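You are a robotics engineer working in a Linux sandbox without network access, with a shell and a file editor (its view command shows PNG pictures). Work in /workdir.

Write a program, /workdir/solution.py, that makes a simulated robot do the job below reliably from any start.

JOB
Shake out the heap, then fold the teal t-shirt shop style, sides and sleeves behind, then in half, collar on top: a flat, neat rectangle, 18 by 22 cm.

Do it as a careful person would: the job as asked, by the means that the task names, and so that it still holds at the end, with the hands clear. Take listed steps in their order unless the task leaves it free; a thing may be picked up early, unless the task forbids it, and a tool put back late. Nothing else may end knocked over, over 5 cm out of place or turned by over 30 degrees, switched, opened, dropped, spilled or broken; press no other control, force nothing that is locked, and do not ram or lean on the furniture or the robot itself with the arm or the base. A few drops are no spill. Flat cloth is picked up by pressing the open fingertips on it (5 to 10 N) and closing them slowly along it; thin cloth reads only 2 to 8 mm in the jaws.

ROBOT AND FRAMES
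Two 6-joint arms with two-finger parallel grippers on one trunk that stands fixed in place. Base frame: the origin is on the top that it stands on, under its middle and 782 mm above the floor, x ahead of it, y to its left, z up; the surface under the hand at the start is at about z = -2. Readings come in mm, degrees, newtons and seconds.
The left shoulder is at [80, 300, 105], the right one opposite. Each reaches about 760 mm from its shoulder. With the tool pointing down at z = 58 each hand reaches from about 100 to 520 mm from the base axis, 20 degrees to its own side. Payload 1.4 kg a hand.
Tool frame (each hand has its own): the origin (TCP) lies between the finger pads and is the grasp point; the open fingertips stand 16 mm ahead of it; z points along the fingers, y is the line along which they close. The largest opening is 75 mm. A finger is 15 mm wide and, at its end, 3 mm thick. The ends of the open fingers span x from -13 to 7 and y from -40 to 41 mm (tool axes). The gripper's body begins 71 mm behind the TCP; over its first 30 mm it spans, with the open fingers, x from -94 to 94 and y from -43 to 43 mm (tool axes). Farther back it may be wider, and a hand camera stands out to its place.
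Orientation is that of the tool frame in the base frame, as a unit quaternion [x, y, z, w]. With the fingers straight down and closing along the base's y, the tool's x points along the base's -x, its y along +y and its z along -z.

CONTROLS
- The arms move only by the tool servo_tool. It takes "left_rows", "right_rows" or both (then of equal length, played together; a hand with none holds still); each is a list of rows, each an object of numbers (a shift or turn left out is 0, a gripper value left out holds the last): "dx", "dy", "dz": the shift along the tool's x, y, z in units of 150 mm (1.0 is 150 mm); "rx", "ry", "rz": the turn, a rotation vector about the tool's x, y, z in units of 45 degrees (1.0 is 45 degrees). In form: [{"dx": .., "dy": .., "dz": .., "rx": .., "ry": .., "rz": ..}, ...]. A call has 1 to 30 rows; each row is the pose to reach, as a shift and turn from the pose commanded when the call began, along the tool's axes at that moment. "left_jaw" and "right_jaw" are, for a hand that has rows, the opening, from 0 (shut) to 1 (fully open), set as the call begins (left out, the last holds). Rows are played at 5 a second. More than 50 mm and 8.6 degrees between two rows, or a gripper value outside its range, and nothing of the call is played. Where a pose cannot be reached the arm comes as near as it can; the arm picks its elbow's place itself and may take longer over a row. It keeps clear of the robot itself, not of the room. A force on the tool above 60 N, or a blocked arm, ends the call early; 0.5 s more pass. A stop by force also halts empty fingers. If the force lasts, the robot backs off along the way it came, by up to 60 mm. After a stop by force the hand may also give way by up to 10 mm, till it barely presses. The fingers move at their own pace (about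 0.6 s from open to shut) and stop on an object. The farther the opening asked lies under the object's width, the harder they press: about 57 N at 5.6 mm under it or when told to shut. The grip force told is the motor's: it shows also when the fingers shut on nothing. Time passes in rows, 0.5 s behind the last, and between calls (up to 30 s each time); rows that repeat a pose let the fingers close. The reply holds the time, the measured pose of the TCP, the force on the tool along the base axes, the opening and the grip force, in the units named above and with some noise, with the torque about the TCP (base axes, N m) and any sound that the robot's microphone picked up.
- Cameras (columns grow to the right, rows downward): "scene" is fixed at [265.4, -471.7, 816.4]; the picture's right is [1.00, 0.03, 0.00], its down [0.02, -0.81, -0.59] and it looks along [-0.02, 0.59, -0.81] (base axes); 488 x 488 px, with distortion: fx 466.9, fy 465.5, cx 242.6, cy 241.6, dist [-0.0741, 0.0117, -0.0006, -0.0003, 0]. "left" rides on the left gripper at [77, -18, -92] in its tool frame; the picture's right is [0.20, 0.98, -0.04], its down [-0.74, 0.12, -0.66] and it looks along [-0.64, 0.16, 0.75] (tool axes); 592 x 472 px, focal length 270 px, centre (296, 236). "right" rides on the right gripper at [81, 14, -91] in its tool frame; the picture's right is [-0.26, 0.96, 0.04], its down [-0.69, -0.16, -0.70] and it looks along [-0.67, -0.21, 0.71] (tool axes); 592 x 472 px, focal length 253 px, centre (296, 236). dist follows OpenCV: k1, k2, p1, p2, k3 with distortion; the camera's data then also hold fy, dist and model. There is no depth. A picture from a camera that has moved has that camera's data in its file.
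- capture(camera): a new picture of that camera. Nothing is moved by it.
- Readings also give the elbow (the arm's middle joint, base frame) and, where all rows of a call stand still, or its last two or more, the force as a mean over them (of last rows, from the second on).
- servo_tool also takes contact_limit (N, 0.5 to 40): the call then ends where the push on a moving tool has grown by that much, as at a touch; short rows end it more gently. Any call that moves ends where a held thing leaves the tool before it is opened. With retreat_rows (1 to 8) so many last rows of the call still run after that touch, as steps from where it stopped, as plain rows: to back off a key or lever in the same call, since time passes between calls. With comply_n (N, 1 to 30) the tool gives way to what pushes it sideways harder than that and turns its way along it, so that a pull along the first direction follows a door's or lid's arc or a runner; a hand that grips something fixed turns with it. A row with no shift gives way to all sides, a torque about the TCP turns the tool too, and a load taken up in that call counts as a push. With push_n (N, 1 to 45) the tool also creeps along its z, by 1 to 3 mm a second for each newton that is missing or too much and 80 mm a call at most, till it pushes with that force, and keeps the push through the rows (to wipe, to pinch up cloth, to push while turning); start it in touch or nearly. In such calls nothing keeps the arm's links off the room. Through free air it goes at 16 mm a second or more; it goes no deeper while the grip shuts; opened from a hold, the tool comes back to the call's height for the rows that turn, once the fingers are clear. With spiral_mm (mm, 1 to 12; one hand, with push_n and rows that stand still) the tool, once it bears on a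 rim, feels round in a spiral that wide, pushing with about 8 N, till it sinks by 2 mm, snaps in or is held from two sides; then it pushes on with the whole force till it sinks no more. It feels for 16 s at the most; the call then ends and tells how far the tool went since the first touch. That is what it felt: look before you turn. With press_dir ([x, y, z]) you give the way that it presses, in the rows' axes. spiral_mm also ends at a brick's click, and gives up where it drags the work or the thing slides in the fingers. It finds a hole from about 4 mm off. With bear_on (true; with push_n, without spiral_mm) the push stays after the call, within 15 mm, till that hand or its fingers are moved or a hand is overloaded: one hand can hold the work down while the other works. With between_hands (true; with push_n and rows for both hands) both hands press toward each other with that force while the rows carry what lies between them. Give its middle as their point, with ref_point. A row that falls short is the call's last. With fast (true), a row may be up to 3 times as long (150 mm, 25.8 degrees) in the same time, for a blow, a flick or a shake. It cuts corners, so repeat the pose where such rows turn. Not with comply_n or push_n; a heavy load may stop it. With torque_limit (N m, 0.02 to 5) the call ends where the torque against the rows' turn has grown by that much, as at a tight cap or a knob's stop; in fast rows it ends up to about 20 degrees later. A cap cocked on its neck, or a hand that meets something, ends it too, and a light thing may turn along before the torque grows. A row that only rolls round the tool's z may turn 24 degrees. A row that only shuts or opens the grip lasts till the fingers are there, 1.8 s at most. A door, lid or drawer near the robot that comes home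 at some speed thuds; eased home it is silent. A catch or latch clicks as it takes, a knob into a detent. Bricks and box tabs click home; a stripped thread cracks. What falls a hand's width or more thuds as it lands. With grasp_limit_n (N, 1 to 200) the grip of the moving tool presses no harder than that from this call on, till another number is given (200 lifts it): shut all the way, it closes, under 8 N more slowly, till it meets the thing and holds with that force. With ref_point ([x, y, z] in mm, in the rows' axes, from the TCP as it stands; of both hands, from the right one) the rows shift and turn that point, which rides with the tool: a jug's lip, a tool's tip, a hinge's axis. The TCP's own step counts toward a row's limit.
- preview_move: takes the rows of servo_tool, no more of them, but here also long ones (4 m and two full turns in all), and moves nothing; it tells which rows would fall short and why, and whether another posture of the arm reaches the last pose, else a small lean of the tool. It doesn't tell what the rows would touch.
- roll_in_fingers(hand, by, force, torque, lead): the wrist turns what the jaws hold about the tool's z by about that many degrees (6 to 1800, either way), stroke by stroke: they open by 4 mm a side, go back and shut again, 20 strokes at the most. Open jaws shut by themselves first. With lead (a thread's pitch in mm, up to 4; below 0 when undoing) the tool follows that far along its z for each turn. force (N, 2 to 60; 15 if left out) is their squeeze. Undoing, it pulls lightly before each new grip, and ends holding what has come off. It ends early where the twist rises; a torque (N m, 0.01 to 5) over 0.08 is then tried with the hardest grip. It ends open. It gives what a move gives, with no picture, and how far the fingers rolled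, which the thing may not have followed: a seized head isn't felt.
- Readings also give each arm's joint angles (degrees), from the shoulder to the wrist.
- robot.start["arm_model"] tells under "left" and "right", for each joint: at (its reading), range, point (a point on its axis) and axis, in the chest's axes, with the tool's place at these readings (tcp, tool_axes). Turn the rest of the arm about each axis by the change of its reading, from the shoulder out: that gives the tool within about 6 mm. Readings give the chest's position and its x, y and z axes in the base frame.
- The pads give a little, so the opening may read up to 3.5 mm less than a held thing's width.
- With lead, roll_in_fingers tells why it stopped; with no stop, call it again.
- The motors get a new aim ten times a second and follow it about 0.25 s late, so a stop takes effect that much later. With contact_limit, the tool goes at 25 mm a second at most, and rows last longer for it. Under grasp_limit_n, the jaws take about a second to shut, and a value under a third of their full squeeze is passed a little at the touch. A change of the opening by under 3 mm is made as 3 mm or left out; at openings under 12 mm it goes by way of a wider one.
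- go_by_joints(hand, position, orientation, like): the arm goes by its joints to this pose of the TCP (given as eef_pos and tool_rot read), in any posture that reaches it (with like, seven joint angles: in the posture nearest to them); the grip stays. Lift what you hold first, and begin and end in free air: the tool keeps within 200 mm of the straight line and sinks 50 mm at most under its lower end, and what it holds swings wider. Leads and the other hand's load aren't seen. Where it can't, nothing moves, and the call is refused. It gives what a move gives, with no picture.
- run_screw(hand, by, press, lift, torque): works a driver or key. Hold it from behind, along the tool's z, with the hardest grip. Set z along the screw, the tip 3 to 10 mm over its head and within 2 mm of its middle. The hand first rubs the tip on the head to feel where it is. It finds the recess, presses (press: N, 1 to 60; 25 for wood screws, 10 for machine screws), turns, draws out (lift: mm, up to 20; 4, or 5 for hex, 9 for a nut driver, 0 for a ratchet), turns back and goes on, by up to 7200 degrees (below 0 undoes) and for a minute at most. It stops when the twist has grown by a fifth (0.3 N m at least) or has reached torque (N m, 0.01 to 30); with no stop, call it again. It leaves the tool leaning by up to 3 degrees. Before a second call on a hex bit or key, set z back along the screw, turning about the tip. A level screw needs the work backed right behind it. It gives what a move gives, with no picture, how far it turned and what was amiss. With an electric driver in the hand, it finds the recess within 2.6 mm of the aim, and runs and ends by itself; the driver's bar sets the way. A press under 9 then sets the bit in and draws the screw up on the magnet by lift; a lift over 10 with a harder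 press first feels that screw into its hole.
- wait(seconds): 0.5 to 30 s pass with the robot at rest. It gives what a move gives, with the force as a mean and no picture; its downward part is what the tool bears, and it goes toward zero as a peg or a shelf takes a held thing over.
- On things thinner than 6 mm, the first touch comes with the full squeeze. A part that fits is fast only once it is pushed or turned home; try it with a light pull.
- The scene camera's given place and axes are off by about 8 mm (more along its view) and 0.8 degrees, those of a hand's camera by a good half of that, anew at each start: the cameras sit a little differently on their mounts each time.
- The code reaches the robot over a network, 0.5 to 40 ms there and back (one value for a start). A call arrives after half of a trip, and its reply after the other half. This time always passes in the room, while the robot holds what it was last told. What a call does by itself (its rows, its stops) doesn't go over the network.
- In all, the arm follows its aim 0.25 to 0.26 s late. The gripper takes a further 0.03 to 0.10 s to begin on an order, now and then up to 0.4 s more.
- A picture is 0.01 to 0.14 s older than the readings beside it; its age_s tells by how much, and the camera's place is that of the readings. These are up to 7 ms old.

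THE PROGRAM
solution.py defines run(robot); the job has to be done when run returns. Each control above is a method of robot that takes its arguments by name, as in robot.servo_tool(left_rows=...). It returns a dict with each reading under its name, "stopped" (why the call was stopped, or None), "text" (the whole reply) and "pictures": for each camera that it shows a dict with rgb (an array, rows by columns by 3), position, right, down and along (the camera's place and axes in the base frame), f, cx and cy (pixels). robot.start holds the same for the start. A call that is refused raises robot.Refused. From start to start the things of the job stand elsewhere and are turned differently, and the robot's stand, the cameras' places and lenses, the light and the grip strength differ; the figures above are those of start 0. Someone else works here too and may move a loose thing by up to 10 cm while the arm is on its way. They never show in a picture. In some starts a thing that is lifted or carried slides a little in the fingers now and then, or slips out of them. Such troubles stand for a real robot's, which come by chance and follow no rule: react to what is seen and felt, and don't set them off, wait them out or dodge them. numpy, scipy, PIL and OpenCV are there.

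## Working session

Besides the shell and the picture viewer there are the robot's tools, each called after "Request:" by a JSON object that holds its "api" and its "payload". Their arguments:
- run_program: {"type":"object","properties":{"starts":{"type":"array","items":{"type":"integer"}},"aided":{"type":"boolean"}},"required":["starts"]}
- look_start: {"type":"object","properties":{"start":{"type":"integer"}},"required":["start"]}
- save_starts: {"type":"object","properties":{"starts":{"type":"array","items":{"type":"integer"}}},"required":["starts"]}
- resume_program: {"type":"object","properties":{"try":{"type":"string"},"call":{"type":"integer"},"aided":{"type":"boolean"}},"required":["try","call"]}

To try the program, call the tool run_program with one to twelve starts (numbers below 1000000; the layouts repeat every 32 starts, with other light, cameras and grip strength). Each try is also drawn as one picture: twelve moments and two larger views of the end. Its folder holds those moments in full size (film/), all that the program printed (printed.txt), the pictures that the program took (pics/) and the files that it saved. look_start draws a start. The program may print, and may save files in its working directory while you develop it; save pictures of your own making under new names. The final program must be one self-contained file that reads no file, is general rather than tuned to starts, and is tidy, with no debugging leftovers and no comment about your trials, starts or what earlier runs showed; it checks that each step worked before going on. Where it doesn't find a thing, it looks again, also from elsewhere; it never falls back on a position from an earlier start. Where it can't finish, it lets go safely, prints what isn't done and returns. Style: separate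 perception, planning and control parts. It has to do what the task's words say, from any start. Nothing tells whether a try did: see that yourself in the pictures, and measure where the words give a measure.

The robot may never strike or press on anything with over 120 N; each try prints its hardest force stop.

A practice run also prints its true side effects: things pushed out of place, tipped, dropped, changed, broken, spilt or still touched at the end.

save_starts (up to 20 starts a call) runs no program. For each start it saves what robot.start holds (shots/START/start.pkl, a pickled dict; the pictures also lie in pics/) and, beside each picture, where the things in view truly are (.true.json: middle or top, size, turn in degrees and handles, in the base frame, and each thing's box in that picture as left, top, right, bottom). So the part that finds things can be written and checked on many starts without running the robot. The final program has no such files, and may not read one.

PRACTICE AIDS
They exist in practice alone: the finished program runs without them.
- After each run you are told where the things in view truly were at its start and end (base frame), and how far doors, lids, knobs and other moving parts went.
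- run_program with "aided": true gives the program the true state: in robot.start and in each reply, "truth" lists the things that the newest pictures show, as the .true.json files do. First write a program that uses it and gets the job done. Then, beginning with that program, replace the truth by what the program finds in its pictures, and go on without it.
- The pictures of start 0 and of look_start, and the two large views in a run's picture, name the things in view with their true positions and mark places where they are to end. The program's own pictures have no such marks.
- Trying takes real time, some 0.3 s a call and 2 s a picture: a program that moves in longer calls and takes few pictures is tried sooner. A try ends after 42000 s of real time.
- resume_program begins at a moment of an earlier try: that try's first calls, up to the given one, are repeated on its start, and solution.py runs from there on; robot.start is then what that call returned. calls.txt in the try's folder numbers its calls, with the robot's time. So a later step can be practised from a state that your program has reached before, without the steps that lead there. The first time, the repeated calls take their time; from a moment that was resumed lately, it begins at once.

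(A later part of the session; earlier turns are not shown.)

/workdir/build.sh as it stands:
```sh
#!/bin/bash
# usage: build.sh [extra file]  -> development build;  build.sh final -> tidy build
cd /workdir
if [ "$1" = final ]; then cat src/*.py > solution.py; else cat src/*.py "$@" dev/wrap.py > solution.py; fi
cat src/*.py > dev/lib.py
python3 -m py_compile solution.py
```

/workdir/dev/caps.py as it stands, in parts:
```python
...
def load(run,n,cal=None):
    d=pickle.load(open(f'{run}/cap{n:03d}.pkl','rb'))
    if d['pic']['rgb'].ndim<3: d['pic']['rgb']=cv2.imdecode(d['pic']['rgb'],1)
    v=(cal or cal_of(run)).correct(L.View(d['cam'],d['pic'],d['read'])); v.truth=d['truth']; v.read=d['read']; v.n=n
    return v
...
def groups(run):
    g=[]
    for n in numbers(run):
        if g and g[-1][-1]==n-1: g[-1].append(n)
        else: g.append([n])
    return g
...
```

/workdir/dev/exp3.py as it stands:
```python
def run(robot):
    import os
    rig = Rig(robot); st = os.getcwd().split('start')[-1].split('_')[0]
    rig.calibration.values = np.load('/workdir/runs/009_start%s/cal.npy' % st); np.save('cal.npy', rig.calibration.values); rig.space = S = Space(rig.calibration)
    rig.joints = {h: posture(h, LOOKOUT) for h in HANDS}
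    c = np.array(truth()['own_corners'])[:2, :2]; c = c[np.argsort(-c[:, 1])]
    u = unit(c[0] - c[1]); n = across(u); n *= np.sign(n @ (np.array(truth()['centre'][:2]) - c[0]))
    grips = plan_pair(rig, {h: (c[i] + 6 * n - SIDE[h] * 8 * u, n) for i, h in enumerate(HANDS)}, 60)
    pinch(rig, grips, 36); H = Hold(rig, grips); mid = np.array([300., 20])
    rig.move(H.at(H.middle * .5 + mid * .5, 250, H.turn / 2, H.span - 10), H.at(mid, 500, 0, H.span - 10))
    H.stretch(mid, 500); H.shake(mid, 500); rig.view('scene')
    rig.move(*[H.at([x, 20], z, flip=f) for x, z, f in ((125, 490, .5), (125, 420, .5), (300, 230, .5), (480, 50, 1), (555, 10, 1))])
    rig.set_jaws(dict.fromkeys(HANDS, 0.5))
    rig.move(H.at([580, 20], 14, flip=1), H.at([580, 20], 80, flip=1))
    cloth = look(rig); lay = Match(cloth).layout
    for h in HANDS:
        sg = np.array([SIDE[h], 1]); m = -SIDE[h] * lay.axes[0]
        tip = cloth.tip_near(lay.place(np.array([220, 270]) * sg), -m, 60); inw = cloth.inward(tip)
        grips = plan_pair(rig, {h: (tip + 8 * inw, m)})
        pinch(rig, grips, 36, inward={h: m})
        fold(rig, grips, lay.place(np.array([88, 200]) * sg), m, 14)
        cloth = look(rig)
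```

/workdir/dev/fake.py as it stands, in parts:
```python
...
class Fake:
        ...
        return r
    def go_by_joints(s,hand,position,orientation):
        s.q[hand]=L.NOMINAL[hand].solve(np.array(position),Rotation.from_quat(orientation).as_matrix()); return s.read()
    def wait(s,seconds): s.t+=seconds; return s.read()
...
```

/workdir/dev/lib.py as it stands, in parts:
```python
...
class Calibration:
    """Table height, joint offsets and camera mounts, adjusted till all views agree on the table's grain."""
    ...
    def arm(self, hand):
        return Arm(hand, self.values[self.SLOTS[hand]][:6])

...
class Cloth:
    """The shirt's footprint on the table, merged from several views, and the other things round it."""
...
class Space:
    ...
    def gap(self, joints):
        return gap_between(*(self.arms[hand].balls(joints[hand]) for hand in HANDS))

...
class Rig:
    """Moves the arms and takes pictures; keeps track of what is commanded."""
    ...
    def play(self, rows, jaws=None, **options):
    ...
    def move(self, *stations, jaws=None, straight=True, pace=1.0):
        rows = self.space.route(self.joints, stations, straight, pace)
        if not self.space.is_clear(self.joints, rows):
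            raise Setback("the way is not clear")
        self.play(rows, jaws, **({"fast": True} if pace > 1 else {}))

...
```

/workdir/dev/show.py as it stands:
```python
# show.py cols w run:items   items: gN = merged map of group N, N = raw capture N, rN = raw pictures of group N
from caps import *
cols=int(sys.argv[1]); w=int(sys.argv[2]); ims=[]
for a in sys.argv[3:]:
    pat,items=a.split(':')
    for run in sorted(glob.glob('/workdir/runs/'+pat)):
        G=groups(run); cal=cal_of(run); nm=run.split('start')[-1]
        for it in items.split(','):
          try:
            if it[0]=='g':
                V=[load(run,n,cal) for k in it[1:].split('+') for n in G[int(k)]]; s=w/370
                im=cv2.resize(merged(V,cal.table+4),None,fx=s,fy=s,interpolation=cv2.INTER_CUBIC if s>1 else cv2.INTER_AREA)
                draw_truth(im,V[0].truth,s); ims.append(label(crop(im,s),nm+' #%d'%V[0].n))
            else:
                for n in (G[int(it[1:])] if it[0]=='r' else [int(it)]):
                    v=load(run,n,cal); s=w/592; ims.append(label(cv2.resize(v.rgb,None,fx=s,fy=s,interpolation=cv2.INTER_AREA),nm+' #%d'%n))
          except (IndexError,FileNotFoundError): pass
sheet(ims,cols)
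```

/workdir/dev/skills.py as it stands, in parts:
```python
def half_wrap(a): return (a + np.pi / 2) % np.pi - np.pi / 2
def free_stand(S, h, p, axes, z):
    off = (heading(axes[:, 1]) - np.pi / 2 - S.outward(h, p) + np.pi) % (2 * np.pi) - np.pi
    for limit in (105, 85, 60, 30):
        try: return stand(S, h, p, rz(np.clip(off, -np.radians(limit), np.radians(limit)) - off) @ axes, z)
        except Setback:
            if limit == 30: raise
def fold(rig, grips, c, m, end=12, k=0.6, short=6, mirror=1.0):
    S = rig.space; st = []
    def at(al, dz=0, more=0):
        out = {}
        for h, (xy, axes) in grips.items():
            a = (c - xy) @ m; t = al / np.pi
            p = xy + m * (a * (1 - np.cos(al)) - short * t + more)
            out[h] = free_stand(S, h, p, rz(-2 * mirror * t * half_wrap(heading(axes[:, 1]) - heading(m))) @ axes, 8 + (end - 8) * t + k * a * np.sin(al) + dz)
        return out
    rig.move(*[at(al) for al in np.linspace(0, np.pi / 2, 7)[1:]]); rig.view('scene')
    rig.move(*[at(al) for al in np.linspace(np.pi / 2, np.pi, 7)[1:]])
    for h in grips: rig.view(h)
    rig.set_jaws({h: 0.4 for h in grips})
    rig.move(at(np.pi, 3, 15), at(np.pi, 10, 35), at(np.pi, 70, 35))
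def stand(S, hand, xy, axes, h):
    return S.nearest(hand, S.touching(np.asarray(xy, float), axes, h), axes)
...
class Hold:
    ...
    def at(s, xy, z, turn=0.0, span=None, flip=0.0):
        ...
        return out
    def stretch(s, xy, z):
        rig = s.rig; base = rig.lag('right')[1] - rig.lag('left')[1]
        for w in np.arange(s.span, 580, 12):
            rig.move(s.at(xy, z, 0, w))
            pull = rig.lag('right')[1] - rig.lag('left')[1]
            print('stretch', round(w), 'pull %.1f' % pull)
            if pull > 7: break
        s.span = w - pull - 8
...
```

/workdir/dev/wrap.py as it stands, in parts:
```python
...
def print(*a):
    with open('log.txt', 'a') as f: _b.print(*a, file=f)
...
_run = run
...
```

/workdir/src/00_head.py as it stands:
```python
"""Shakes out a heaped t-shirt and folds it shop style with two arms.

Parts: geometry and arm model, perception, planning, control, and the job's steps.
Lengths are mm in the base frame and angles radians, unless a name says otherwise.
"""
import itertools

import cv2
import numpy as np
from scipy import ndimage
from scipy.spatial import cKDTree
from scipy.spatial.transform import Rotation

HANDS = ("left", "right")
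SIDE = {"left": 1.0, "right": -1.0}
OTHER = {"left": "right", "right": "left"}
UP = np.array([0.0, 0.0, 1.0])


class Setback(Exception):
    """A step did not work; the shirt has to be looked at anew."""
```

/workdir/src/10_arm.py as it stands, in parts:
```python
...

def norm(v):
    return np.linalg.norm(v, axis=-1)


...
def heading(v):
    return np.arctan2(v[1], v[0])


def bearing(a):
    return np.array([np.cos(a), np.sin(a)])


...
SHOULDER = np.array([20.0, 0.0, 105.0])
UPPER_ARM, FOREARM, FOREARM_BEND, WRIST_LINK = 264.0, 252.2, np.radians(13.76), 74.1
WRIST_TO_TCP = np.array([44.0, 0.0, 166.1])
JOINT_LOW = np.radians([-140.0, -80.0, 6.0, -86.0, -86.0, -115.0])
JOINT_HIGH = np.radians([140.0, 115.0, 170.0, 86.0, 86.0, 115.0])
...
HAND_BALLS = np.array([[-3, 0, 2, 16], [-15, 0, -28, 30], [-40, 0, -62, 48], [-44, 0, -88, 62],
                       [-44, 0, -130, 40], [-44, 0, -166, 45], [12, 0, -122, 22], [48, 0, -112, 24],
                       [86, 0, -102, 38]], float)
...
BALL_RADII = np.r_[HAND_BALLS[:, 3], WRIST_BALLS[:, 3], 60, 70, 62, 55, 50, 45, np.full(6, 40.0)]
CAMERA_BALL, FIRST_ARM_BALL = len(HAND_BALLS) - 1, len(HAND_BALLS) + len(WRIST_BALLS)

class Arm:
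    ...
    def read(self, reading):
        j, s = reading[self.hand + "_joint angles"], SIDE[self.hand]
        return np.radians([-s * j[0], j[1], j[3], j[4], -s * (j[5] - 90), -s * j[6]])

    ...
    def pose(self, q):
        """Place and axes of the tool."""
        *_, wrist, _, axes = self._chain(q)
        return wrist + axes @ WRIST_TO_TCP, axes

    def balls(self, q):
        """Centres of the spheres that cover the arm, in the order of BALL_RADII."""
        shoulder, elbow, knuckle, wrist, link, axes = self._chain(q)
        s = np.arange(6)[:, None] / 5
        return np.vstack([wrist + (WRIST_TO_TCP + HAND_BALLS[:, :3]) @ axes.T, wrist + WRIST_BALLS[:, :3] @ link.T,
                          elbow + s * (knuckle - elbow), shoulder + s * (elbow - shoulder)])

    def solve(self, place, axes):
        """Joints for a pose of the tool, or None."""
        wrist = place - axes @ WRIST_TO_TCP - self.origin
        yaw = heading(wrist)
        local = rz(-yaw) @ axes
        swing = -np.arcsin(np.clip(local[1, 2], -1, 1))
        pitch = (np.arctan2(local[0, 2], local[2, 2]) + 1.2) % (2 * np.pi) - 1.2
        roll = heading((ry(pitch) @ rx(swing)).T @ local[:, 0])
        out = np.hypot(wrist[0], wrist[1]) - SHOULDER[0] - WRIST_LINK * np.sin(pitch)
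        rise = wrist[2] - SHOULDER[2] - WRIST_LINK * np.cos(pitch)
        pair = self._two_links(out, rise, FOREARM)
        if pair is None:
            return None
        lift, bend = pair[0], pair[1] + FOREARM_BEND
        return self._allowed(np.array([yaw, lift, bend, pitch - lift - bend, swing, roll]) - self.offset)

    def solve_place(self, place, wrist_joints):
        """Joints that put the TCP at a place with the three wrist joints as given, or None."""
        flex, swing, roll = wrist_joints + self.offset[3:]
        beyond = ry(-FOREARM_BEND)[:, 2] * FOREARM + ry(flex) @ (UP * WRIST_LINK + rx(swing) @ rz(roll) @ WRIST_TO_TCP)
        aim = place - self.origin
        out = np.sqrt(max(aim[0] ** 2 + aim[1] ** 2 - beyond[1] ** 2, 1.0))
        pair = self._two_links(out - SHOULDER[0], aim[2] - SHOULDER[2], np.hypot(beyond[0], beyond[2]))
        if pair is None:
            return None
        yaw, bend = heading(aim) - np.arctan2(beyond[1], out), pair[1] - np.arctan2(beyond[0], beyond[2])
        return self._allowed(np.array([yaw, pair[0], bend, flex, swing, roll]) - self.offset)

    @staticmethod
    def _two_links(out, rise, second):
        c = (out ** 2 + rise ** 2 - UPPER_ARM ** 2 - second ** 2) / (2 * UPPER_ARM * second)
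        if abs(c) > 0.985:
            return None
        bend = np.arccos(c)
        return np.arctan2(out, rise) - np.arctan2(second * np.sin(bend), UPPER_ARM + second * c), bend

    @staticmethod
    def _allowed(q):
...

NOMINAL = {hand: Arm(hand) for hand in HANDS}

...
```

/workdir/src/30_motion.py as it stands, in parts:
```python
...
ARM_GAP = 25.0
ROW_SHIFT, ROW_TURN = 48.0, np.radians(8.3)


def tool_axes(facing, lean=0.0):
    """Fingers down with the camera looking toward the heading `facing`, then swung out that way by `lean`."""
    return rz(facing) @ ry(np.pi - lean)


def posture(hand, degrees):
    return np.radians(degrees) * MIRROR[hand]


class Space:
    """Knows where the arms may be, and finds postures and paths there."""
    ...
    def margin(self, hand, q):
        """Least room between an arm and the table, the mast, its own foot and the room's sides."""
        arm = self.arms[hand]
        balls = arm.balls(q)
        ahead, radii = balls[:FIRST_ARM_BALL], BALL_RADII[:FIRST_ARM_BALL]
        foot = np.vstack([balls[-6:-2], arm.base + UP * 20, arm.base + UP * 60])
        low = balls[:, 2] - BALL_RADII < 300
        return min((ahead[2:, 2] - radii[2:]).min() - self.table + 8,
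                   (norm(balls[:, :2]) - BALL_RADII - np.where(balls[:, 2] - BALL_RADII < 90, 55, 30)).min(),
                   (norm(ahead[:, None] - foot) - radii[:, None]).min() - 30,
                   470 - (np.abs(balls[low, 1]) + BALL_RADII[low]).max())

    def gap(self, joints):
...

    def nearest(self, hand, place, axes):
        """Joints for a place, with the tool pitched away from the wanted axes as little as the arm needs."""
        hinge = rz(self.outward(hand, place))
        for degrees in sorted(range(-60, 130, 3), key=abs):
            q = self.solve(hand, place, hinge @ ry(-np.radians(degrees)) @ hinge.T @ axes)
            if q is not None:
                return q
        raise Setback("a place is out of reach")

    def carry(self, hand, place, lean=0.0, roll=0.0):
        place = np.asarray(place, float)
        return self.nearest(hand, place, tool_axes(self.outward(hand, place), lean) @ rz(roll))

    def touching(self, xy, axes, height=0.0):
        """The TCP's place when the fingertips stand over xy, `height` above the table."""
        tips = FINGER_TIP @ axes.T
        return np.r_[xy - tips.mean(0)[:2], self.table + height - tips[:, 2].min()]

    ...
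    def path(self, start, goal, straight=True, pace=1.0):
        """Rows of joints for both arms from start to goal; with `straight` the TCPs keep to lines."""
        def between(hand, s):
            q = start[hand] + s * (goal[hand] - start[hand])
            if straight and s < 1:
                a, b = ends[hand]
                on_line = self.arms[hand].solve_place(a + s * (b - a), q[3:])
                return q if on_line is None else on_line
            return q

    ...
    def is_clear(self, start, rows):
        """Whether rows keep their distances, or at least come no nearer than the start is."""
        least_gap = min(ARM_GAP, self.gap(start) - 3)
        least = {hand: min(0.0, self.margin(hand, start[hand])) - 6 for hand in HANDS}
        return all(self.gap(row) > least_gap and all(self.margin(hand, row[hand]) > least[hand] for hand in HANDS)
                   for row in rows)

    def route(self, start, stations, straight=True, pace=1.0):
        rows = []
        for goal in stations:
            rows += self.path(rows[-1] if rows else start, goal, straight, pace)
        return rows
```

```bash
cd /workdir; python3 dev/show.py 4 370 '012*:r0,r1,r2,g3+4,r5,r6,r7,r8,g9+10,g-1+-2'; grep -v stretch runs/012_start4/log.txt | cut -c1-170 | tail -32
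```

```text
pinch {'left': (array([403.1, -13.6]), array([-40.7,  48. ,  62.5,  63.9,  -5.3, -39.1]), array([-1.3,  0. ,  7.5])), 'right': (array([ 187.1, -131.9]), array([ 51.9,  -8
  #5 t81.6 w41 l[396 -3 15] F[-2 2 9] w7.6 r[181 -135 13] F[-1 -1 26] w2.5 | [186 -133 8][406 -9 9][340 307 6][339 81 -1][235 288 0] 0.54 43
  #6 t82.9 w51 l[398 -5 24] F[-2 2 0] w2.9 r[184 -135 22] F[-1 -0 -1] w2.2 | [187 -135 13][408 -9 12][340 307 6][339 81 -1][235 288 0] 0.54 43
width [2.9, 2.2]
  #9 t86.3 w74 l[301 135 504] F[0 -1 -3] w2.5 r[301 -104 513] F[0 1 -2] w2.2 | [297 -90 514][307 137 509][309 199 169][295 -119 187][313 52 95] 0.19 525
  #10 t87.4 w79 l[301 139 502] F[-1 -1 -1] w2.5 r[301 -109 512] F[-2 -0 -1] w2.2 | [298 -95 513][308 141 507][330 194 166][280 -121 186][324 45 94] 0.18 524
  #11 t88.1 w83 l[300 145 502] F[0 -1 2] w2.5 r[302 -115 512] F[0 1 -1] w2.2 | [299 -101 513][306 147 507][346 180 165][275 -139 188][324 41 95] 0.17 524
  #12 t88.9 w87 l[301 151 503] F[-0 -0 2] w2.5 r[302 -121 513] F[-1 2 -2] w2.2 | [298 -107 514][307 154 509][344 185 165][277 -143 188][324 42 98] 0.17 525
  #13 t89.9 w92 l[301 157 502] F[0 0 2] w2.5 r[302 -127 511] F[-1 0 -3] w2.2 | [299 -113 513][308 161 508][335 190 163][286 -148 185][328 47 98] 0.16 524
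  #14 t90.9 w96 l[301 163 502] F[0 0 2] w2.5 r[301 -131 509] F[-1 1 0] w2.2 | [298 -117 509][307 167 509][335 201 163][295 -147 181][328 55 97] 0.15 520
  #15 t91.6 w100 l[302 169 503] F[-0 -1 2] w2.5 r[302 -138 510] F[0 1 0] w2.2 | [299 -124 511][308 173 510][334 200 163][295 -144 182][331 53 100] 0.14 523
  #16 t92.4 w103 l[301 174 502] F[-1 -1 -2] w2.5 r[301 -142 511] F[-0 2 1] w2.2 | [298 -128 511][307 178 509][331 194 161][301 -148 182][333 51 101] 0.14 523
  #17 t93.3 w107 l[300 178 502] F[1 -2 2] w2.5 r[300 -147 512] F[-2 2 -3] w2.2 | [297 -133 513][306 182 509][331 197 162][298 -149 186][334 45 104] 0.13 521
  #18 t94.1 w111 l[300 182 505] F[-0 -2 -2] w2.5 r[301 -151 512] F[-0 2 1] w2.2 | [298 -137 512][305 186 512][327 198 165][299 -143 184][338 49 107] 0.13 522
  #19 t97.8 w130 l[301 173 502] F[1 -0 1] w2.5 r[300 -136 512] F[0 0 -2] w2.2 | [297 -123 513][307 178 508][365 205 165][323 -153 183][381 44 104] 0.21 521
Traceback (most recent call last):
  File "solution.py", line 955, in run
    try: _run(_Logged(robot))
         ~~~~^^^^^^^^^^^^^^^^
  File "solution.py", line 903, in run
    rig.move(*[H.at([x, 20], z, flip=f) for x, z, f in ((125, 490, .5), (125, 420, .5), (300, 230, .5), (480, 50, 1), (555, 10, 1))])
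               ~~~~^^^^^^^^^^^^^^^^^^^^
  File "solution.py", line 872, in at
    out[h] = stand(S, h, p, rz(np.clip(off, -np.radians(limit), np.radians(limit)) - off) @ axes, z); break
             ~~~~~^^^^^^^^^^^^^^^^^^^^^^^^^^^^^^^^^^^^^^^^^^^^^^^^^^^^^^^^^^^^^^^^^^^^^^^^^^^^^^^^^^
  File "solution.py", line 824, in stand
    return S.nearest(hand, S.touching(np.asarray(xy, float), axes, h), axes)
           ~~~~~~~~~^^^^^^^^^^^^^^^^^^^^^^^^^^^^^^^^^^^^^^^^^^^^^^^^^^^^^^^^
  File "solution.py", line 606, in nearest
    raise Setback("a place is out of reach")
<run_path>.Setback: a place is out of reach
```

View /workdir/view/m.jpg

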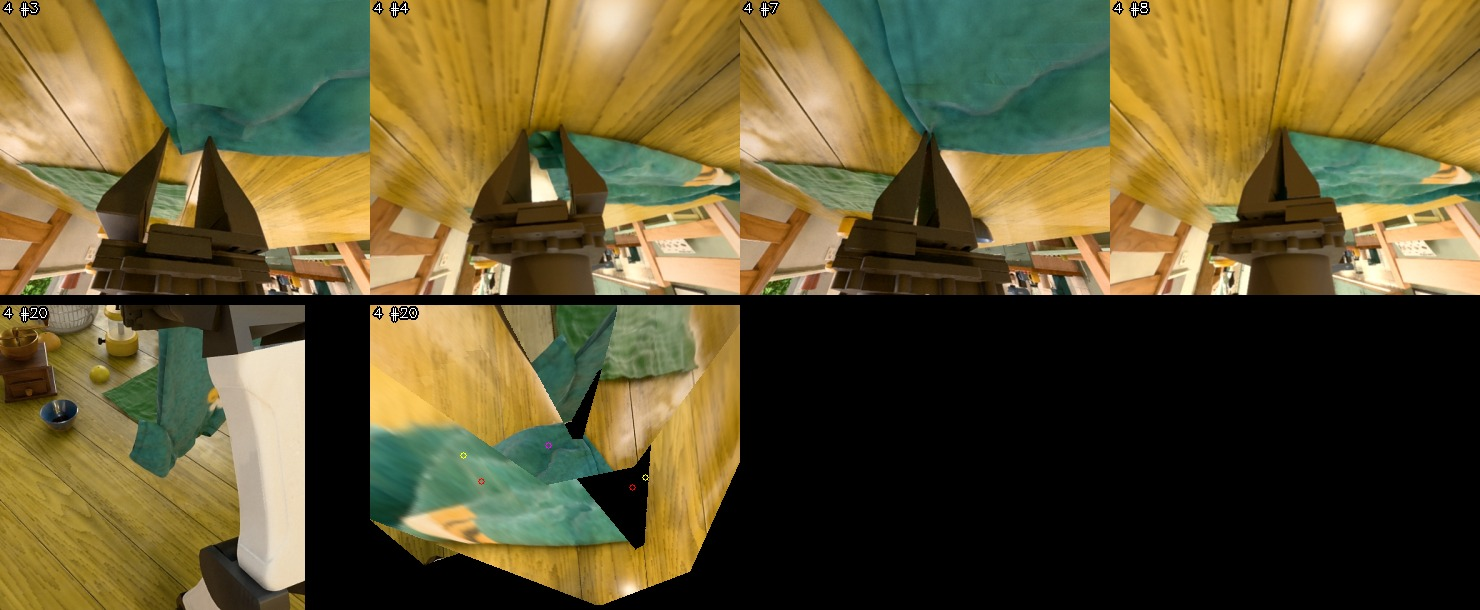

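```bash
cd /workdir && python3 - <<'E'
s=open('src/10_arm.py').read()
i=s.index('    def solve(self'); j=s.index('NOMINAL =')
s=s[:i]+'''    def solve(self, place, axes):
        """Joints for a pose of the tool, or None."""
        wrist = place - axes @ WRIST_TO_TCP - self.origin
        yaw = heading(wrist)
        local = rz(-yaw) @ axes
        swing = -np.arcsin(np.clip(local[1, 2], -1, 1))
        pitch = (np.arctan2(local[0, 2], local[2, 2]) + 1.2) % (2 * np.pi) - 1.2
        roll = heading((ry(pitch) @ rx(swing)).T @ local[:, 0])
        out = np.hypot(wrist[0], wrist[1]) - SHOULDER[0] - WRIST_LINK * np.sin(pitch)
        lift, bend = self._two_links(out, wrist[2] - SHOULDER[2] - WRIST_LINK * np.cos(pitch), FOREARM)
        q = np.array([yaw, lift, bend + FOREARM_BEND, pitch - lift - bend - FOREARM_BEND, swing, roll]) - self.offset
        return q if allowed(q) else None

    def solve_place(self, place, wrists):
        """For rows of the three wrist joints: the joints that put the TCP at a place, and the tool's axes."""
        flex, swing, roll = (wrists + self.offset[3:]).T
        link = ry(flex)
        hand = link @ rx(swing) @ rz(roll)
        x, y, z = (ry(-FOREARM_BEND)[:, 2] * FOREARM + link[:, :, 2] * WRIST_LINK + hand @ WRIST_TO_TCP).T
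        aim = place - self.origin
        out = np.sqrt(np.maximum(aim[0] ** 2 + aim[1] ** 2 - y ** 2, 0))
        lift, bend = self._two_links(np.where(out > 0, out, np.nan) - SHOULDER[0], aim[2] - SHOULDER[2], np.hypot(x, z))
        yaw, bend = heading(aim) - np.arctan2(y, out), bend - np.arctan2(x, z)
        return np.c_[yaw, lift, bend, flex, swing, roll] - self.offset, rz(yaw) @ ry(lift + bend) @ hand

    @staticmethod
    def _two_links(out, rise, second):
        c = (out ** 2 + rise ** 2 - UPPER_ARM ** 2 - second ** 2) / (2 * UPPER_ARM * second)
        bend = np.arccos(np.where(np.abs(c) < 0.985, c, np.nan))
        return np.arctan2(out, rise) - np.arctan2(second * np.sin(bend), UPPER_ARM + second * c), bend


def allowed(q):
    return np.all((q >= JOINT_LOW - 1e-6) & (q <= JOINT_HIGH + 1e-6), axis=-1)


'''+s[j:]
i=s.index('def rx('); j=s.index('def norm(')
s=s[:i]+'''def about(axis, angle):
    """The rotation matrix about a coordinate axis, for one angle or an array of them."""
    i, j = (axis + 1) % 3, (axis + 2) % 3
    turn = np.zeros(np.shape(angle) + (3, 3))
    turn[..., axis, axis] = 1
    turn[..., i, i] = turn[..., j, j] = np.cos(angle)
    turn[..., j, i] = np.sin(angle)
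    turn[..., i, j] = -turn[..., j, i]
    return turn


rx, ry, rz = (functools.partial(about, axis) for axis in range(3))


def wrap(angle, period=2 * np.pi):
    return (angle + period / 2) % period - period / 2


'''+s[j:]
open('src/10_arm.py','w').write(s)
s=open('src/00_head.py').read().replace('import itertools','import functools\nimport itertools'); open('src/00_head.py','w').write(s)
s=open('src/30_motion.py').read()
i=s.index('    def nearest('); j=s.index('    def carry(')
s=s[:i]+'''    def nearest(self, hand, place, axes):
        """Joints for a place, with the tool turned away from the wanted axes as little as the arm needs."""
        best = self.solve(hand, place, axes)
        if best is not None:
            return best
        wrists = WRIST_GRID
        for _ in range(2):
            joints, tools = self.arms[hand].solve_place(place, wrists)
            usable = allowed(joints)
            likeness = np.sum(tools[usable] * axes * [0.2, 0.4, 1.0], axis=(1, 2))
            best = next((q for q in joints[usable][np.argsort(-likeness)[:800]] if self.margin(hand, q) > 0), None)
            if best is None:
                raise Setback("a place is out of reach")
            wrists = best[3:] + WRIST_NUDGES
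        return best

'''+s[j:]
s=s.replace('''np.radians(8.3)
''','''np.radians(8.3)
WRIST_GRID = np.radians(list(itertools.product(range(-35, 86, 12), range(-60, 61, 15), range(-112, 113, 16))))
WRIST_NUDGES = np.radians(list(itertools.product(range(-9, 10, 3), repeat=3)))
''')
s=s.replace('''                on_line = self.arms[hand].solve_place(a + s * (b - a), q[3:])
                return q if on_line is None else on_line
''','''                on_line = self.arms[hand].solve_place(a + s * (b - a), q[None, 3:])[0][0]
                return on_line if allowed(on_line) else q
''')
open('src/30_motion.py','w').write(s)
E
./build.sh dev/skills.py dev/exp3.py; python3 - <<'E'
import sys,time; sys.path.insert(0,'dev')
from caps import *
S=L.Space(L.Calibration()); t=time.time(); n=0
for z in (30,100,200,300,380,440,500,560):
    o=''
    for r in (100,130,160,200,250,350,450,550,600,650):
        p=np.r_[S.arms['left'].base[:2]+r*L.bearing(-.6),z]; n+=1
        try:
            q=S.nearest('left',p,L.tool_axes(-np.pi/2)); R=S.arms['left'].pose(q)[1]; o+=' %3d:%3d/%4d'%(r,np.degrees(np.arccos(-R[2,2])),np.degrees(q[1]))
        except L.Setback: o+=' %3d:   -    '%r
    print('%3d'%z,o)
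print((time.time()-t)/n)
E
```

```text
 30  100:  0/ -30 130:  0/ -22 160:  0/ -14 200:  0/  -5 250:  0/   5 350:  0/  25 450:  0/  50 550: 15/  70 600: 25/  72 650: 36/  76
100  100:  0/ -32 130:  0/ -25 160:  0/ -18 200:  0/  -9 250:  0/   1 350:  0/  23 450:  4/  46 550: 21/  64 600: 31/  66 650: 42/  68
200  100: 31/ -52 130: 21/ -38 160: 15/ -28 200: 10/ -16 250:  8/  -4 350: 10/  16 450: 18/  35 550: 33/  52 600: 42/  56 650: 51/  61
300  100: 52/ -54 130: 45/ -45 160: 39/ -36 200: 34/ -26 250: 30/ -14 350: 29/   7 450: 34/  28 550: 48/  43 600: 56/  47 650: 65/  51
380  100: 63/ -49 130: 58/ -42 160: 54/ -35 200: 50/ -26 250: 46/ -15 350: 44/   5 450: 48/  28 550: 61/  39 600: 69/  42 650: 79/  48
440  100: 72/ -43 130: 68/ -37 160: 64/ -31 200: 60/ -23 250: 57/ -13 350: 55/   7 450: 60/  25 550: 72/  35 600: 78/  41 650: 90/  48
500  100: 81/ -36 130: 77/ -31 160: 74/ -26 200: 71/ -18 250: 67/  -9 350: 65/  10 450: 72/  22 550: 84/  34 600: 95/  41 650:106/  49
560  100: 91/ -27 130: 87/ -23 160: 84/ -18 200: 81/ -12 250: 78/  -3 350: 78/  10 450: 85/  20 550: 98/  34 600:111/  41 650:   -    
0.0009421199560165405
```

```bash
cd /workdir && python3 - <<'E'
s=open('src/30_motion.py').read()
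s=s.replace('''"""Least room between an arm and the table, the mast, its own foot and the room's sides."""''','''"""Least room between an arm and the table, the mast, its own foot and axis, and the room's sides."""''')
s=s.replace('''radii[:, None]).min() - 30,
''','''radii[:, None]).min() - 30,
                   (balls[WRIST_BALL] - arm.base)[:2] @ bearing(q[0]) - 70,
''')
open('src/30_motion.py','w').write(s)
s=open('src/10_arm.py').read()
s=s.replace("CAMERA_BALL, FIRST_ARM_BALL = len(HAND_BALLS) - 1,","WRIST_BALL, FIRST_ARM_BALL = 5,")
open('src/10_arm.py','w').write(s)
s=open('dev/skills.py').read()
i=s.index('def free_stand'); j=s.index('def fold(')
s=s[:i]+s[j:]
s=s.replace('free_stand','stand')
i=s.index("            off = (heading"); j=s.index("        return out\n    def stretch")
s=s[:i]+"            out[h] = stand(S, h, p, axes, z)\n"+s[j:]
s=s.replace("""    return S.nearest(hand, S.touching(np.asarray(xy, float), axes, h), axes)
""","""    for _ in range(2):
        q = S.nearest(hand, S.touching(np.asarray(xy, float), axes, h), axes); axes = S.arms[hand].pose(q)[1]
    return q
""")
open('dev/skills.py','w').write(s)
s=open('dev/fake.py').read()
s=s.replace("""    def go_by_joints""","""    def capture(s,camera): return dict(pictures={camera:s.pics[camera]})
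    def go_by_joints""")
open('dev/fake.py','w').write(s)
E
cat > dev/t8.py <<'E'
from fake import *
import os,time,caps
os.makedirs('/tmp/x_start4',exist_ok=True); os.chdir('/tmp/x_start4')
run='/workdir/runs/010_start5'; G=caps.groups(run); V=[caps.load(run,n) for n in G[-1]+G[-2]]
L.Rig.view=lambda s,c: None
C=L.Cloth(V,-4); L.Cloth=lambda *a: C
L.truth=lambda: dict(own_corners=[[183,-141,6],[413,-15,5]],centre=[264,116,7])
F=Fake(); F.q={h:L.posture(h,L.LOOKOUT) for h in L.HANDS}; F.start=F.read()
L.Hold.stretch=lambda s,*a: setattr(s,'span',300)
t=time.time(); L._run(F); print(time.time()-t)
E
./build.sh dev/skills.py dev/exp3.py; python3 dev/t8.py 2>&1 | cut -c1-180 | head -24
```

```text
  t2.1 8 (array([398.,  -7.,  73.]), array([-41.,  48.,  47.,  79.,  -5., -39.])) (array([ 183., -136.,   74.]), array([ 52., -13., 127.,  57.,   4.,  22.]))
  t3.2 3 (array([398.,  -7.,   8.]), array([-41.,  48.,  63.,  64.,  -5., -39.])) (array([ 183., -136.,    9.]), array([ 52.,  -8., 138.,  41.,   4.,  22.]))
  t3.9 1 (array([398.,  -7.,   3.]), array([-41.,  48.,  63.,  63.,  -5., -39.])) (array([ 183., -136.,    4.]), array([ 52.,  -7., 139.,  39.,   4.,  22.]))
  t4.6 1 (array([398.,  -7.,  -2.]), array([-41.,  48.,  64.,  62.,  -5., -39.])) (array([ 183., -136.,   -1.]), array([ 52.,  -7., 140.,  38.,   4.,  22.]))
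  t5.3 1 (array([398.,  -7.,  -7.]), array([-41.,  49.,  65.,  61.,  -5., -39.])) (array([ 183., -136.,   -6.]), array([ 52.,  -6., 141.,  37.,   4.,  22.]))
pinch {'left': (array([403.1, -13.6]), array([-40.7,  48.6,  64.9,  60.9,  -5.3, -39.1]), array([ 0., -0.,  0.])), 'right': (array([ 187.1, -131.9]), array([ 51.9,  -6.1, 140.7,  3
  t6.0 1 (array([398.,  -7.,  -7.]), array([-41.,  49.,  65.,  61.,  -5., -39.])) (array([ 183., -136.,   -6.]), array([ 52.,  -6., 141.,  37.,   4.,  22.]))
  t6.7 1 (array([398.,  -7.,  23.]), array([-41.,  48.,  60.,  67.,  -5., -39.])) (array([ 183., -136.,   24.]), array([ 52., -10., 136.,  45.,   4.,  22.]))
width [3, 3]
  t10.0 14 (array([291., 143., 498.]), array([ -25.,  -11.,   46.,   82.,    1., -102.])) (array([ 295., -112.,  505.]), array([ 33.,  -4.,  35.,  77., -22., -51.]))
  t14.7 21 (array([290., 165., 496.]), array([-22., -14.,  48.,  82.,  -2., -96.])) (array([ 294., -136.,  505.]), array([ 29.,  -6.,  36.,  79., -22., -54.]))
Traceback (most recent call last):
  File "/workdir/dev/t8.py", line 10, in <module>
    t=time.time(); L._run(F); print(time.time()-t)
                   ~~~~~~^^^
  File "/workdir/solution.py", line 903, in run
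    rig.move(*[H.at([x, 20], z, flip=f) for x, z, f in ((125, 490, .5), (125, 420, .5), (300, 230, .5), (480, 50, 1), (555, 10, 1))])
               ~~~~^^^^^^^^^^^^^^^^^^^^
  File "/workdir/solution.py", line 874, in at
    out[h] = stand(S, h, p, axes, z)
             ~~~~~^^^^^^^^^^^^^^^^^^
  File "/workdir/solution.py", line 828, in stand
    q = S.nearest(hand, S.touching(np.asarray(xy, float), axes, h), axes); axes = S.arms[hand].pose(q)[1]
  File "/workdir/solution.py", line 613, in nearest
```

```bash
cd /workdir && python3 - <<'E'
s=open('src/30_motion.py').read()
s=s.replace("range(-60, 61, 15)","range(-75, 76, 15)").replace("bearing(q[0]) - 70","bearing(q[0]) - 55")
open('src/30_motion.py','w').write(s)
s=open('dev/skills.py').read()
s=s.replace("    def stretch(s, xy, z):","""    def near(s, xy, z, way, **k):
        for shift in range(0, 200, 10):
            try: return s.at(np.array(xy) + shift * np.array(way), z, **k)
            except Setback: pass
    def stretch(s, xy, z):""")
open('dev/skills.py','w').write(s)
s=open('dev/exp3.py').read()
s=s.replace("H.at([x, 20], z, flip=f) for x, z, f in ((125, 490, .5), (125, 420, .5),","H.near([x, 20], z, (1, 0), flip=f) for x, z, f in ((125, 470, .5), (125, 405, .5),")
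open('dev/exp3.py','w').write(s)
E
./build.sh dev/skills.py dev/exp3.py; python3 dev/t8.py 2>&1 | cut -c1-180 | grep -v '\] 1 (\|[0-9] 1 (' | tail -22
```

```text
  t2.1 8 (array([398.,  -7.,  73.]), array([-41.,  48.,  47.,  79.,  -5., -39.])) (array([ 183., -136.,   74.]), array([ 52., -13., 127.,  57.,   4.,  22.]))
  t3.2 3 (array([398.,  -7.,   8.]), array([-41.,  48.,  63.,  64.,  -5., -39.])) (array([ 183., -136.,    9.]), array([ 52.,  -8., 138.,  41.,   4.,  22.]))
pinch {'left': (array([403.1, -13.6]), array([-40.7,  48.6,  64.9,  60.9,  -5.3, -39.1]), array([ 0., -0.,  0.])), 'right': (array([ 187.1, -131.9]), array([ 51.9,  -6.1, 140.7,  3
width [3, 3]
  t10.0 14 (array([291., 143., 498.]), array([ -25.,  -11.,   46.,   82.,    1., -102.])) (array([ 295., -112.,  505.]), array([ 33.,  -4.,  35.,  77., -22., -51.]))
  t13.7 16 (array([290., 165., 496.]), array([-22., -14.,  48.,  82.,  -2., -96.])) (array([ 294., -136.,  505.]), array([ 29.,  -6.,  36.,  79., -22., -54.]))
Traceback (most recent call last):
  File "/workdir/dev/t8.py", line 10, in <module>
    t=time.time(); L._run(F); print(time.time()-t)
                   ~~~~~~^^^
  File "/workdir/solution.py", line 907, in run
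    rig.move(*[H.near([x, 20], z, (1, 0), flip=f) for x, z, f in ((125, 470, .5), (125, 405, .5), (300, 230, .5), (480, 50, 1), (555, 10, 1))])
    ~~~~~~~~^^^^^^^^^^^^^^^^^^^^^^^^^^^^^^^^^^^^^^^^^^^^^^^^^^^^^^^^^^^^^^^^^^^^^^^^^^^^^^^^^^^^^^^^^^^^^^^^^^^^^^^^^^^^^^^^^^^^^^^^^^^^^^^^^^^
  File "/workdir/solution.py", line 791, in move
    raise Setback("the way is not clear")
solution.Setback: the way is not clear
```

```bash
cd /workdir && cat >> dev/fake.py <<'E'
_clear=L.Space.is_clear
def clear(s,start,rows):
    ok=_clear(s,start,rows)
    if not ok and VERBOSE[0]:
        for r in rows: print('      gap %.0f'%s.gap(r),*[(round(s.margin(h,r[h])),s.arms[h].pose(r[h])[0].astype(int).tolist(),np.degrees(r[h]).astype(int).tolist()) for h in L.HANDS])
    return ok
VERBOSE=[True]
L.Space.is_clear=clear
E
python3 dev/t8.py 2>&1 | grep gap | awk 'NR%2==1'
```

```text
      gap 200 (34, [275, 165, 501], [-22, -23, 63, 70, -2, -97]) (70, [281, -137, 503], [30, -7, 37, 79, -20, -52])
      gap 215 (8, [254, 168, 496], [-23, -40, 90, 47, -1, -101]) (54, [260, -138, 497], [33, -10, 39, 80, -18, -48])
      gap 231 (-6, [234, 172, 491], [-25, -53, 111, 24, -1, -105]) (38, [240, -140, 492], [37, -13, 42, 81, -15, -44])
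      gap 247 (-9, [214, 175, 486], [-26, -63, 129, 2, 0, -109]) (24, [219, -142, 486], [41, -15, 44, 82, -13, -40])
      gap 264 (-3, [193, 178, 481], [-28, -67, 143, -20, 0, -113]) (10, [198, -143, 481], [46, -18, 45, 83, -10, -37])
      gap 268 (-7, [183, 179, 475], [-24, -69, 146, -24, 4, -111]) (4, [188, -144, 474], [49, -19, 47, 84, -9, -35])
      gap 265 (-25, [183, 179, 467], [-15, -71, 140, -10, 13, -103]) (7, [188, -144, 466], [49, -20, 49, 84, -8, -35])
      gap 264 (-40, [183, 178, 458], [-7, -70, 132, 4, 22, -95]) (10, [188, -144, 458], [50, -20, 51, 84, -8, -35])
      gap 264 (-50, [183, 178, 450], [1, -67, 123, 19, 31, -88]) (13, [188, -144, 450], [50, -21, 53, 84, -7, -35])
      gap 264 (-53, [183, 178, 442], [9, -62, 113, 33, 40, -80]) (16, [188, -143, 443], [51, -21, 55, 84, -7, -35])
      gap 265 (-48, [183, 178, 434], [16, -56, 104, 48, 49, -73]) (19, [188, -143, 435], [51, -22, 56, 84, -7, -35])
      gap 269 (-34, [183, 177, 426], [22, -49, 97, 63, 58, -65]) (22, [188, -143, 427], [51, -22, 58, 85, -6, -34])
      gap 277 (-12, [183, 177, 417], [27, -42, 93, 77, 67, -57]) (25, [188, -143, 419], [52, -22, 60, 85, -6, -34])
      gap 275 (14, [192, 176, 399], [22, -37, 94, 85, 65, -58]) (39, [197, -143, 401], [50, -22, 63, 85, -6, -36])
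      gap 252 (36, [211, 174, 371], [13, -34, 94, 85, 53, -68]) (56, [215, -142, 372], [47, -20, 68, 85, -6, -39])
      gap 224 (57, [229, 173, 342], [5, -30, 94, 85, 40, -78]) (67, [234, -141, 344], [44, -17, 71, 85, -7, -42])
      gap 193 (79, [248, 171, 314], [-2, -26, 94, 85, 28, -87]) (108, [252, -140, 315], [41, -14, 74, 85, -7, -46])
      gap 160 (97, [267, 170, 285], [-10, -21, 93, 85, 15, -97]) (119, [270, -139, 287], [39, -9, 77, 85, -8, -49])
      gap 128 (94, [285, 168, 257], [-18, -16, 93, 85, 3, -106]) (131, [288, -138, 258], [36, -4, 78, 85, -8, -52])
      gap 100 (133, [326, 167, 212], [-19, -4, 90, 84, -2, -112]) (140, [327, -137, 214], [32, 5, 77, 83, -9, -56])
      gap 87 (138, [388, 166, 153], [-16, 14, 81, 84, -2, -113]) (139, [388, -136, 154], [28, 20, 72, 80, -8, -60])
      gap 82 (122, [450, 166, 93], [-14, 33, 67, 84, -2, -114]) (125, [449, -136, 93], [24, 35, 63, 76, -8, -65])
      gap 83 (72, [518, 165, 43], [-12, 50, 49, 84, -3, -114]) (75, [517, -135, 43], [21, 55, 41, 80, -8, -69])
```

```bash
cd /workdir && python3 - <<'E'
s=open('src/30_motion.py').read()
s=s.replace("range(-35, 86, 12), range(-75, 76, 15), range(-112, 113, 16)","range(1, 86, 12), range(-45, 46, 15), range(-96, 97, 16)")
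s=s.replace("axis=(1, 2))\n","axis=(1, 2)) - 0.2 * joints[usable, 4] ** 2\n")
open('src/30_motion.py','w').write(s)
s=open('src/10_arm.py').read()
s=s.replace("[-140.0, -80.0,","[-140.0, -40.0,")
open('src/10_arm.py','w').write(s)
s=open('dev/exp3.py').read()
i=s.index("    rig.move(*[H.near"); j=s.index("    rig.set_jaws")
s=s[:i]+'''    rig.move(H.at(mid, 490, flip=.5)); rig.reading = robot.wait(seconds=1.5)
    way = lambda *p: [H.near([x, 20], z, (1, 0), flip=f) for x, z, f in p]
    rows = S.route(rig.joints, way((255, 490, .5), (200, 485, .5), (200, 430, .5), (205, 350, .5)), pace=3)
    rows += S.route(rows[-1], way((320, 210, .5), (480, 50, 1), (555, 10, 1)))
    print('clear', S.is_clear(rig.joints, rows), len(rows))
    rig.play(rows, fast=True)
'''+s[j:]
s=s.replace("mid = np.array([300., 20])","mid = np.array([310., 20])")
open('dev/exp3.py','w').write(s)
E
./build.sh dev/skills.py dev/exp3.py; python3 dev/t8.py 2>&1 | cut -c1-180 | grep -v '\] 1 (\|[0-9] 1 (' | tail -n +7 | head -16
```

```text
  t14.8 2 (array([301., 173., 489.]), array([ -16.,  -13.,   49.,   84.,    4., -104.])) (array([ 302., -142.,  495.]), array([ 37.,  -6.,  38.,  80.,  -6., -58.]))
clear True 27
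  t22.2 27 (array([554., 168.,  22.]), array([ -11.,   60.,   37.,   83.,   -3., -105.])) (array([ 555., -135.,   23.]), array([ 22.,  66.,  25.,  82.,  -3., -70.]))
  t24.0 3 (array([577., 169.,  90.]), array([ -10.,   54.,   35.,   80.,    0., -105.])) (array([ 577., -136.,   93.]), array([ 20.,  58.,  27.,  78.,  -6., -74.]))
  t26.9 12 (array([272., 125., 357.]), array([ -14.,  -18.,   82.,   85.,   30., -112.])) (array([ 272., -125.,  357.]), array([ 14., -18.,  82.,  85., -30., 112.]))
  t27.8 2 (array([431., 215., 329.]), array([  -0.,    8.,   58.,   85.,   15., -100.])) (array([ 431., -215.,  329.]), array([  0.,   8.,  58.,  85., -15., 100.]))
  t29.7 7 (array([253., 253.,  73.]), array([-12., -13., 127.,  58.,  -1., -13.]))
  t30.8 3 (array([253., 253.,   8.]), array([-12.,  -8., 138.,  42.,  -1., -13.]))
pinch {'left': (array([259.7, 251.5]), array([-11.9,  -5.8, 140.7,  37.5,  -1.3, -13.2]), array([ 0., -0.,  0.]))} {'left': np.float64(-20.0)}
width [3]
  t37.4 6 (array([257., 123.,  96.]), array([-39.,   1., 109.,  64.,  -5., -40.]))
  t39.1 6 (array([262.,   8.,  27.]), array([-53.,  23.,  98.,  55.,  -7., -54.]))
  t41.1 4 (array([263., -27.,  97.]), array([-56.,  28.,  76.,  73.,  -7., -57.]))
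  t43.0 7 (array([272., 125., 357.]), array([ -14.,  -18.,   82.,   85.,   30., -112.])) (array([ 272., -125.,  357.]), array([ 14., -18.,  82.,  85., -30., 112.]))
  t43.9 2 (array([431., 215., 329.]), array([  -0.,    8.,   58.,   85.,   15., -100.])) (array([ 431., -215.,  329.]), array([  0.,   8.,  58.,  85., -15., 100.]))
  t45.8 7 (array([ 250., -154.,   74.]), array([ 36.,  -5., 120.,  57.,   6.,  33.]))
```

Request:
{"api": "resume_program", "payload": {"try": "009_start4", "call": 52, "aided": true}}

```text
start 4: the program ran to its end; ended at 141 s after 70 calls; force stops 0; side effects: none; picture: runs/013_start4/film.png
truly, at the start (base frame, mm): teal t-shirt middle [359.0, 353.0, 28.0], its own corners (two of the hem, then the upper outer ends) [[377.0, 428.0, -1.0], [373.0, 396.0, 11.0], [285.0, 428.0, -1.0], [441.0, 324.0, -1.0]], the middle of its top edge [259.0, 316.0, 2.0], 19% lying open; green napkin middle [644.0, -104.0, -2.0], its own corners [[793.0, -224.0, -2.0], [767.0, 35.0, -1.0], [505.0, 13.0, -2.0], [531.0, -246.0, -1.0]], 100% lying open; bean bowl middle [722.0, 194.0, 23.0], turned 152.0 degrees
truly, at the end (base frame, mm): teal t-shirt middle [354.0, 30.0, 11.0], its own corners (two of the hem, then the upper outer ends) [[587.0, -41.0, 12.0], [561.0, 124.0, 10.0], [248.0, 28.0, 16.0], [327.0, -28.0, 30.0]], the middle of its top edge [210.0, 22.0, -1.0], 48% lying open; green napkin middle [644.0, -104.0, -2.0], its own corners [[793.0, -224.0, -2.0], [767.0, 35.0, -1.0], [505.0, 13.0, -2.0], [531.0, -246.0, -1.0]], 100% lying open; bean bowl middle [722.0, 194.0, 23.0], turned 152.0 degrees
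truly, parts that move: coffee mill drawer slides from 0 (shut) to 75 (open) mm: 0 at the start, 0 to 0 on the way, 0 at the end; lantern crank turns from 0 (shut) to 360 (open) degrees: 0 at the start, 0 to 0 on the way, 0 at the end; coffee mill crank turns from 0 (shut) to 360 (open) degrees: -0 at the start, -0 to -0 on the way, -0 at the end; lantern switch turns from 0 (shut) to 60 (open) degrees: 0 at the start, 0 to 0 on the way, 0 at the end
```

```bash
cd /workdir; python3 dev/show.py 4 370 '013*:r2,g3+4,r5,r6,r7,r8,g9+10,g-1+-2'; grep -v stretch runs/013_start4/log.txt | cut -c1-170 | tail -32
```

```text
  #23 t103.0 w142 l[553 174 21] F[1 0 0] w37.8 r[554 -140 23] F[1 1 -0] w37.1 | [576 -104 4][564 183 8][250 228 -1][280 -113 -1][212 47 3] 0.80 41
  #24 t104.1 w146 l[576 174 86] F[0 0 -2] w37.8 r[576 -142 92] F[4 2 1] w37.1 | [576 -104 4][565 182 7][250 228 -1][280 -113 -1][212 47 3] 0.80 41
  #25 t107.1 w148 l[273 126 359] F[0 0 1] w0.0 r[273 -124 356] F[1 1 2] w0.0 | [576 -104 4][565 182 7][250 228 -1][280 -113 -1][212 47 3] 0.80 41
  #28 t108.1 w149 l[431 215 328] F[-1 -1 -2] w0.0 r[428 -214 331] F[-2 1 -3] w0.0 | [576 -104 4][565 182 7][250 228 -1][280 -113 -1][212 47 3] 0.80 41
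  #31 t110.3 w152 l[249 240 74] F[1 -1 0] w36.0 r[430 -214 331] F[-3 -1 -3] w0.0 | [576 -104 4][565 182 7][250 228 -1][280 -113 -1][212 47 3] 0.80 41
  #32 t111.5 w155 l[248 239 14] F[0 2 22] w35.6 r[430 -214 331] F[-3 0 -3] w0.0 | [576 -104 4][565 182 7][249 228 -2][280 -113 -1][212 47 3] 0.80 41
pinch {'left': (array([256. , 237.2]), array([-15.8,  -7.7, 138.5,  41.7,  -1.6, -15.1]), array([-1.6, -0.1,  5.7]))} {'left': -5.0}
  #34 t112.8 w164 l[247 230 12] F[-2 4 26] w17.6 r[430 -214 331] F[-2 0 -3] w0.0 | [576 -104 4][565 182 7][250 228 -2][280 -113 -1][212 47 3] 0.80 41
  #35 t114.0 w172 l[247 223 13] F[-1 2 23] w2.9 r[430 -214 331] F[-2 -0 -2] w0.0 | [576 -104 4][565 182 7][251 221 -2][280 -113 -1][212 47 3] 0.80 41
  #36 t114.8 w178 l[247 223 13] F[-1 1 22] w2.9 r[430 -214 331] F[-1 -0 -3] w0.0 | [576 -104 4][565 182 7][251 221 -2][280 -113 -1][212 47 3] 0.80 41
  #37 t115.5 w183 l[248 222 22] F[-0 0 -1] w2.9 r[430 -214 331] F[-2 -1 -3] w0.0 | [576 -104 4][565 182 7][250 223 0][280 -113 -1][212 47 4] 0.80 41
width [2.9]
  #39 t117.3 w194 l[248 135 80] F[-2 2 -0] w2.9 r[430 -214 331] F[-1 -0 -3] w0.0 | [576 -104 4][565 183 7][248 135 59][280 -113 -1][212 47 3] 0.74 79
  #41 t119.1 w205 l[247 48 28] F[1 0 2] w2.9 r[430 -214 331] F[-2 0 -3] w0.0 | [576 -104 4][570 120 10][246 50 8][280 -113 -1][211 45 -1] 0.65 42
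  #43 t120.1 w212 l[247 49 27] F[-0 1 1] w29.5 r[430 -214 331] F[-3 -0 -2] w0.0 | [576 -104 4][570 120 10][246 61 8][280 -113 -1][211 45 -1] 0.65 41
  #44 t121.4 w220 l[248 13 94] F[1 -0 -2] w29.5 r[430 -214 331] F[-2 -0 -3] w0.0 | [580 -100 2][561 124 10][248 27 16][291 -124 -1][211 21 0] 0.64 42
  #45 t123.4 w222 l[273 126 356] F[1 -0 1] w0.0 r[272 -125 356] F[1 -0 2] w0.0 | [580 -100 2][561 124 10][248 27 16][291 -124 -1][211 21 0] 0.64 42
  #48 t124.6 w224 l[429 218 330] F[2 0 2] w0.0 r[430 -217 335] F[-2 0 -4] w0.0 | [580 -100 2][561 124 10][248 27 16][291 -124 -1][211 21 0] 0.64 42
  #51 t126.8 w226 l[429 218 329] F[2 0 2] w0.0 r[331 -144 74] F[1 1 0] w36.0 | [580 -100 2][561 124 10][248 27 16][291 -124 -1][211 21 0] 0.64 42
  #52 t127.9 w231 l[429 218 329] F[2 0 2] w0.0 r[329 -143 16] F[-0 -1 20] w35.6 | [580 -100 2][561 124 10][248 27 16][291 -124 -1][211 21 0] 0.64 42
pinch {'right': (array([ 335.9, -144.3]), array([ 28.8,  14.6, 114.3,  42.7,   5.1,  27.9]), array([-1. ,  1.6,  6.8]))} {'right': -5.0}
  #54 t129.2 w239 l[429 218 329] F[1 0 2] w0.0 r[329 -134 16] F[-1 -3 20] w17.6 | [580 -100 2][561 124 10][248 27 16][291 -124 -1][211 21 0] 0.64 42
  #55 t130.4 w246 l[429 218 329] F[2 -0 2] w0.0 r[329 -127 16] F[1 -1 20] w3.2 | [580 -100 2][561 124 10][248 27 16][292 -125 -1][211 21 0] 0.64 42
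  #56 t131.2 w250 l[429 218 329] F[1 -1 2] w0.0 r[329 -127 16] F[-1 -1 21] w3.2 | [580 -100 2][561 124 10][248 27 16][292 -125 -1][211 21 0] 0.64 42
  #57 t131.9 w255 l[429 218 329] F[1 1 2] w0.0 r[330 -126 22] F[-0 -1 -1] w3.2 | [580 -100 2][561 124 10][248 27 16][291 -126 -1][211 21 0] 0.64 42
width [3.2]
  #59 t133.9 w269 l[429 218 329] F[1 1 2] w0.0 r[331 -48 74] F[-2 -2 -1] w3.2 | [577 -105 5][561 124 10][248 28 16][317 -86 7][210 21 0] 0.57 72
  #61 t135.7 w284 l[429 218 329] F[2 1 2] w0.0 r[332 28 30] F[-0 -0 -0] w3.2 | [587 -39 11][561 124 10][247 28 16][326 -28 32][210 22 -1] 0.47 83
  #63 t136.7 w292 l[429 218 329] F[2 0 2] w0.0 r[332 28 29] F[-2 -1 -1] w30.2 | [587 -41 12][561 124 10][247 28 16][327 -37 31][210 22 -1] 0.48 82
  #64 t138.1 w299 l[429 218 329] F[2 -1 2] w0.0 r[332 62 97] F[1 0 -0] w30.2 | [587 -41 12][561 124 10][248 28 16][327 -28 30][210 22 -1] 0.48 80
  #65 t140.0 w303 l[272 127 356] F[2 -0 3] w0.0 r[274 -125 356] F[2 0 2] w0.0 | [587 -41 12][561 124 10][248 28 16][327 -28 30][210 22 -1] 0.48 80
  #68 t141.2 w304 l[430 214 332] F[-2 0 -3] w0.0 r[433 -215 326] F[-2 1 -4] w0.0 | [587 -41 12][561 124 10][248 28 16][327 -28 30][210 22 -1] 0.48 80
```

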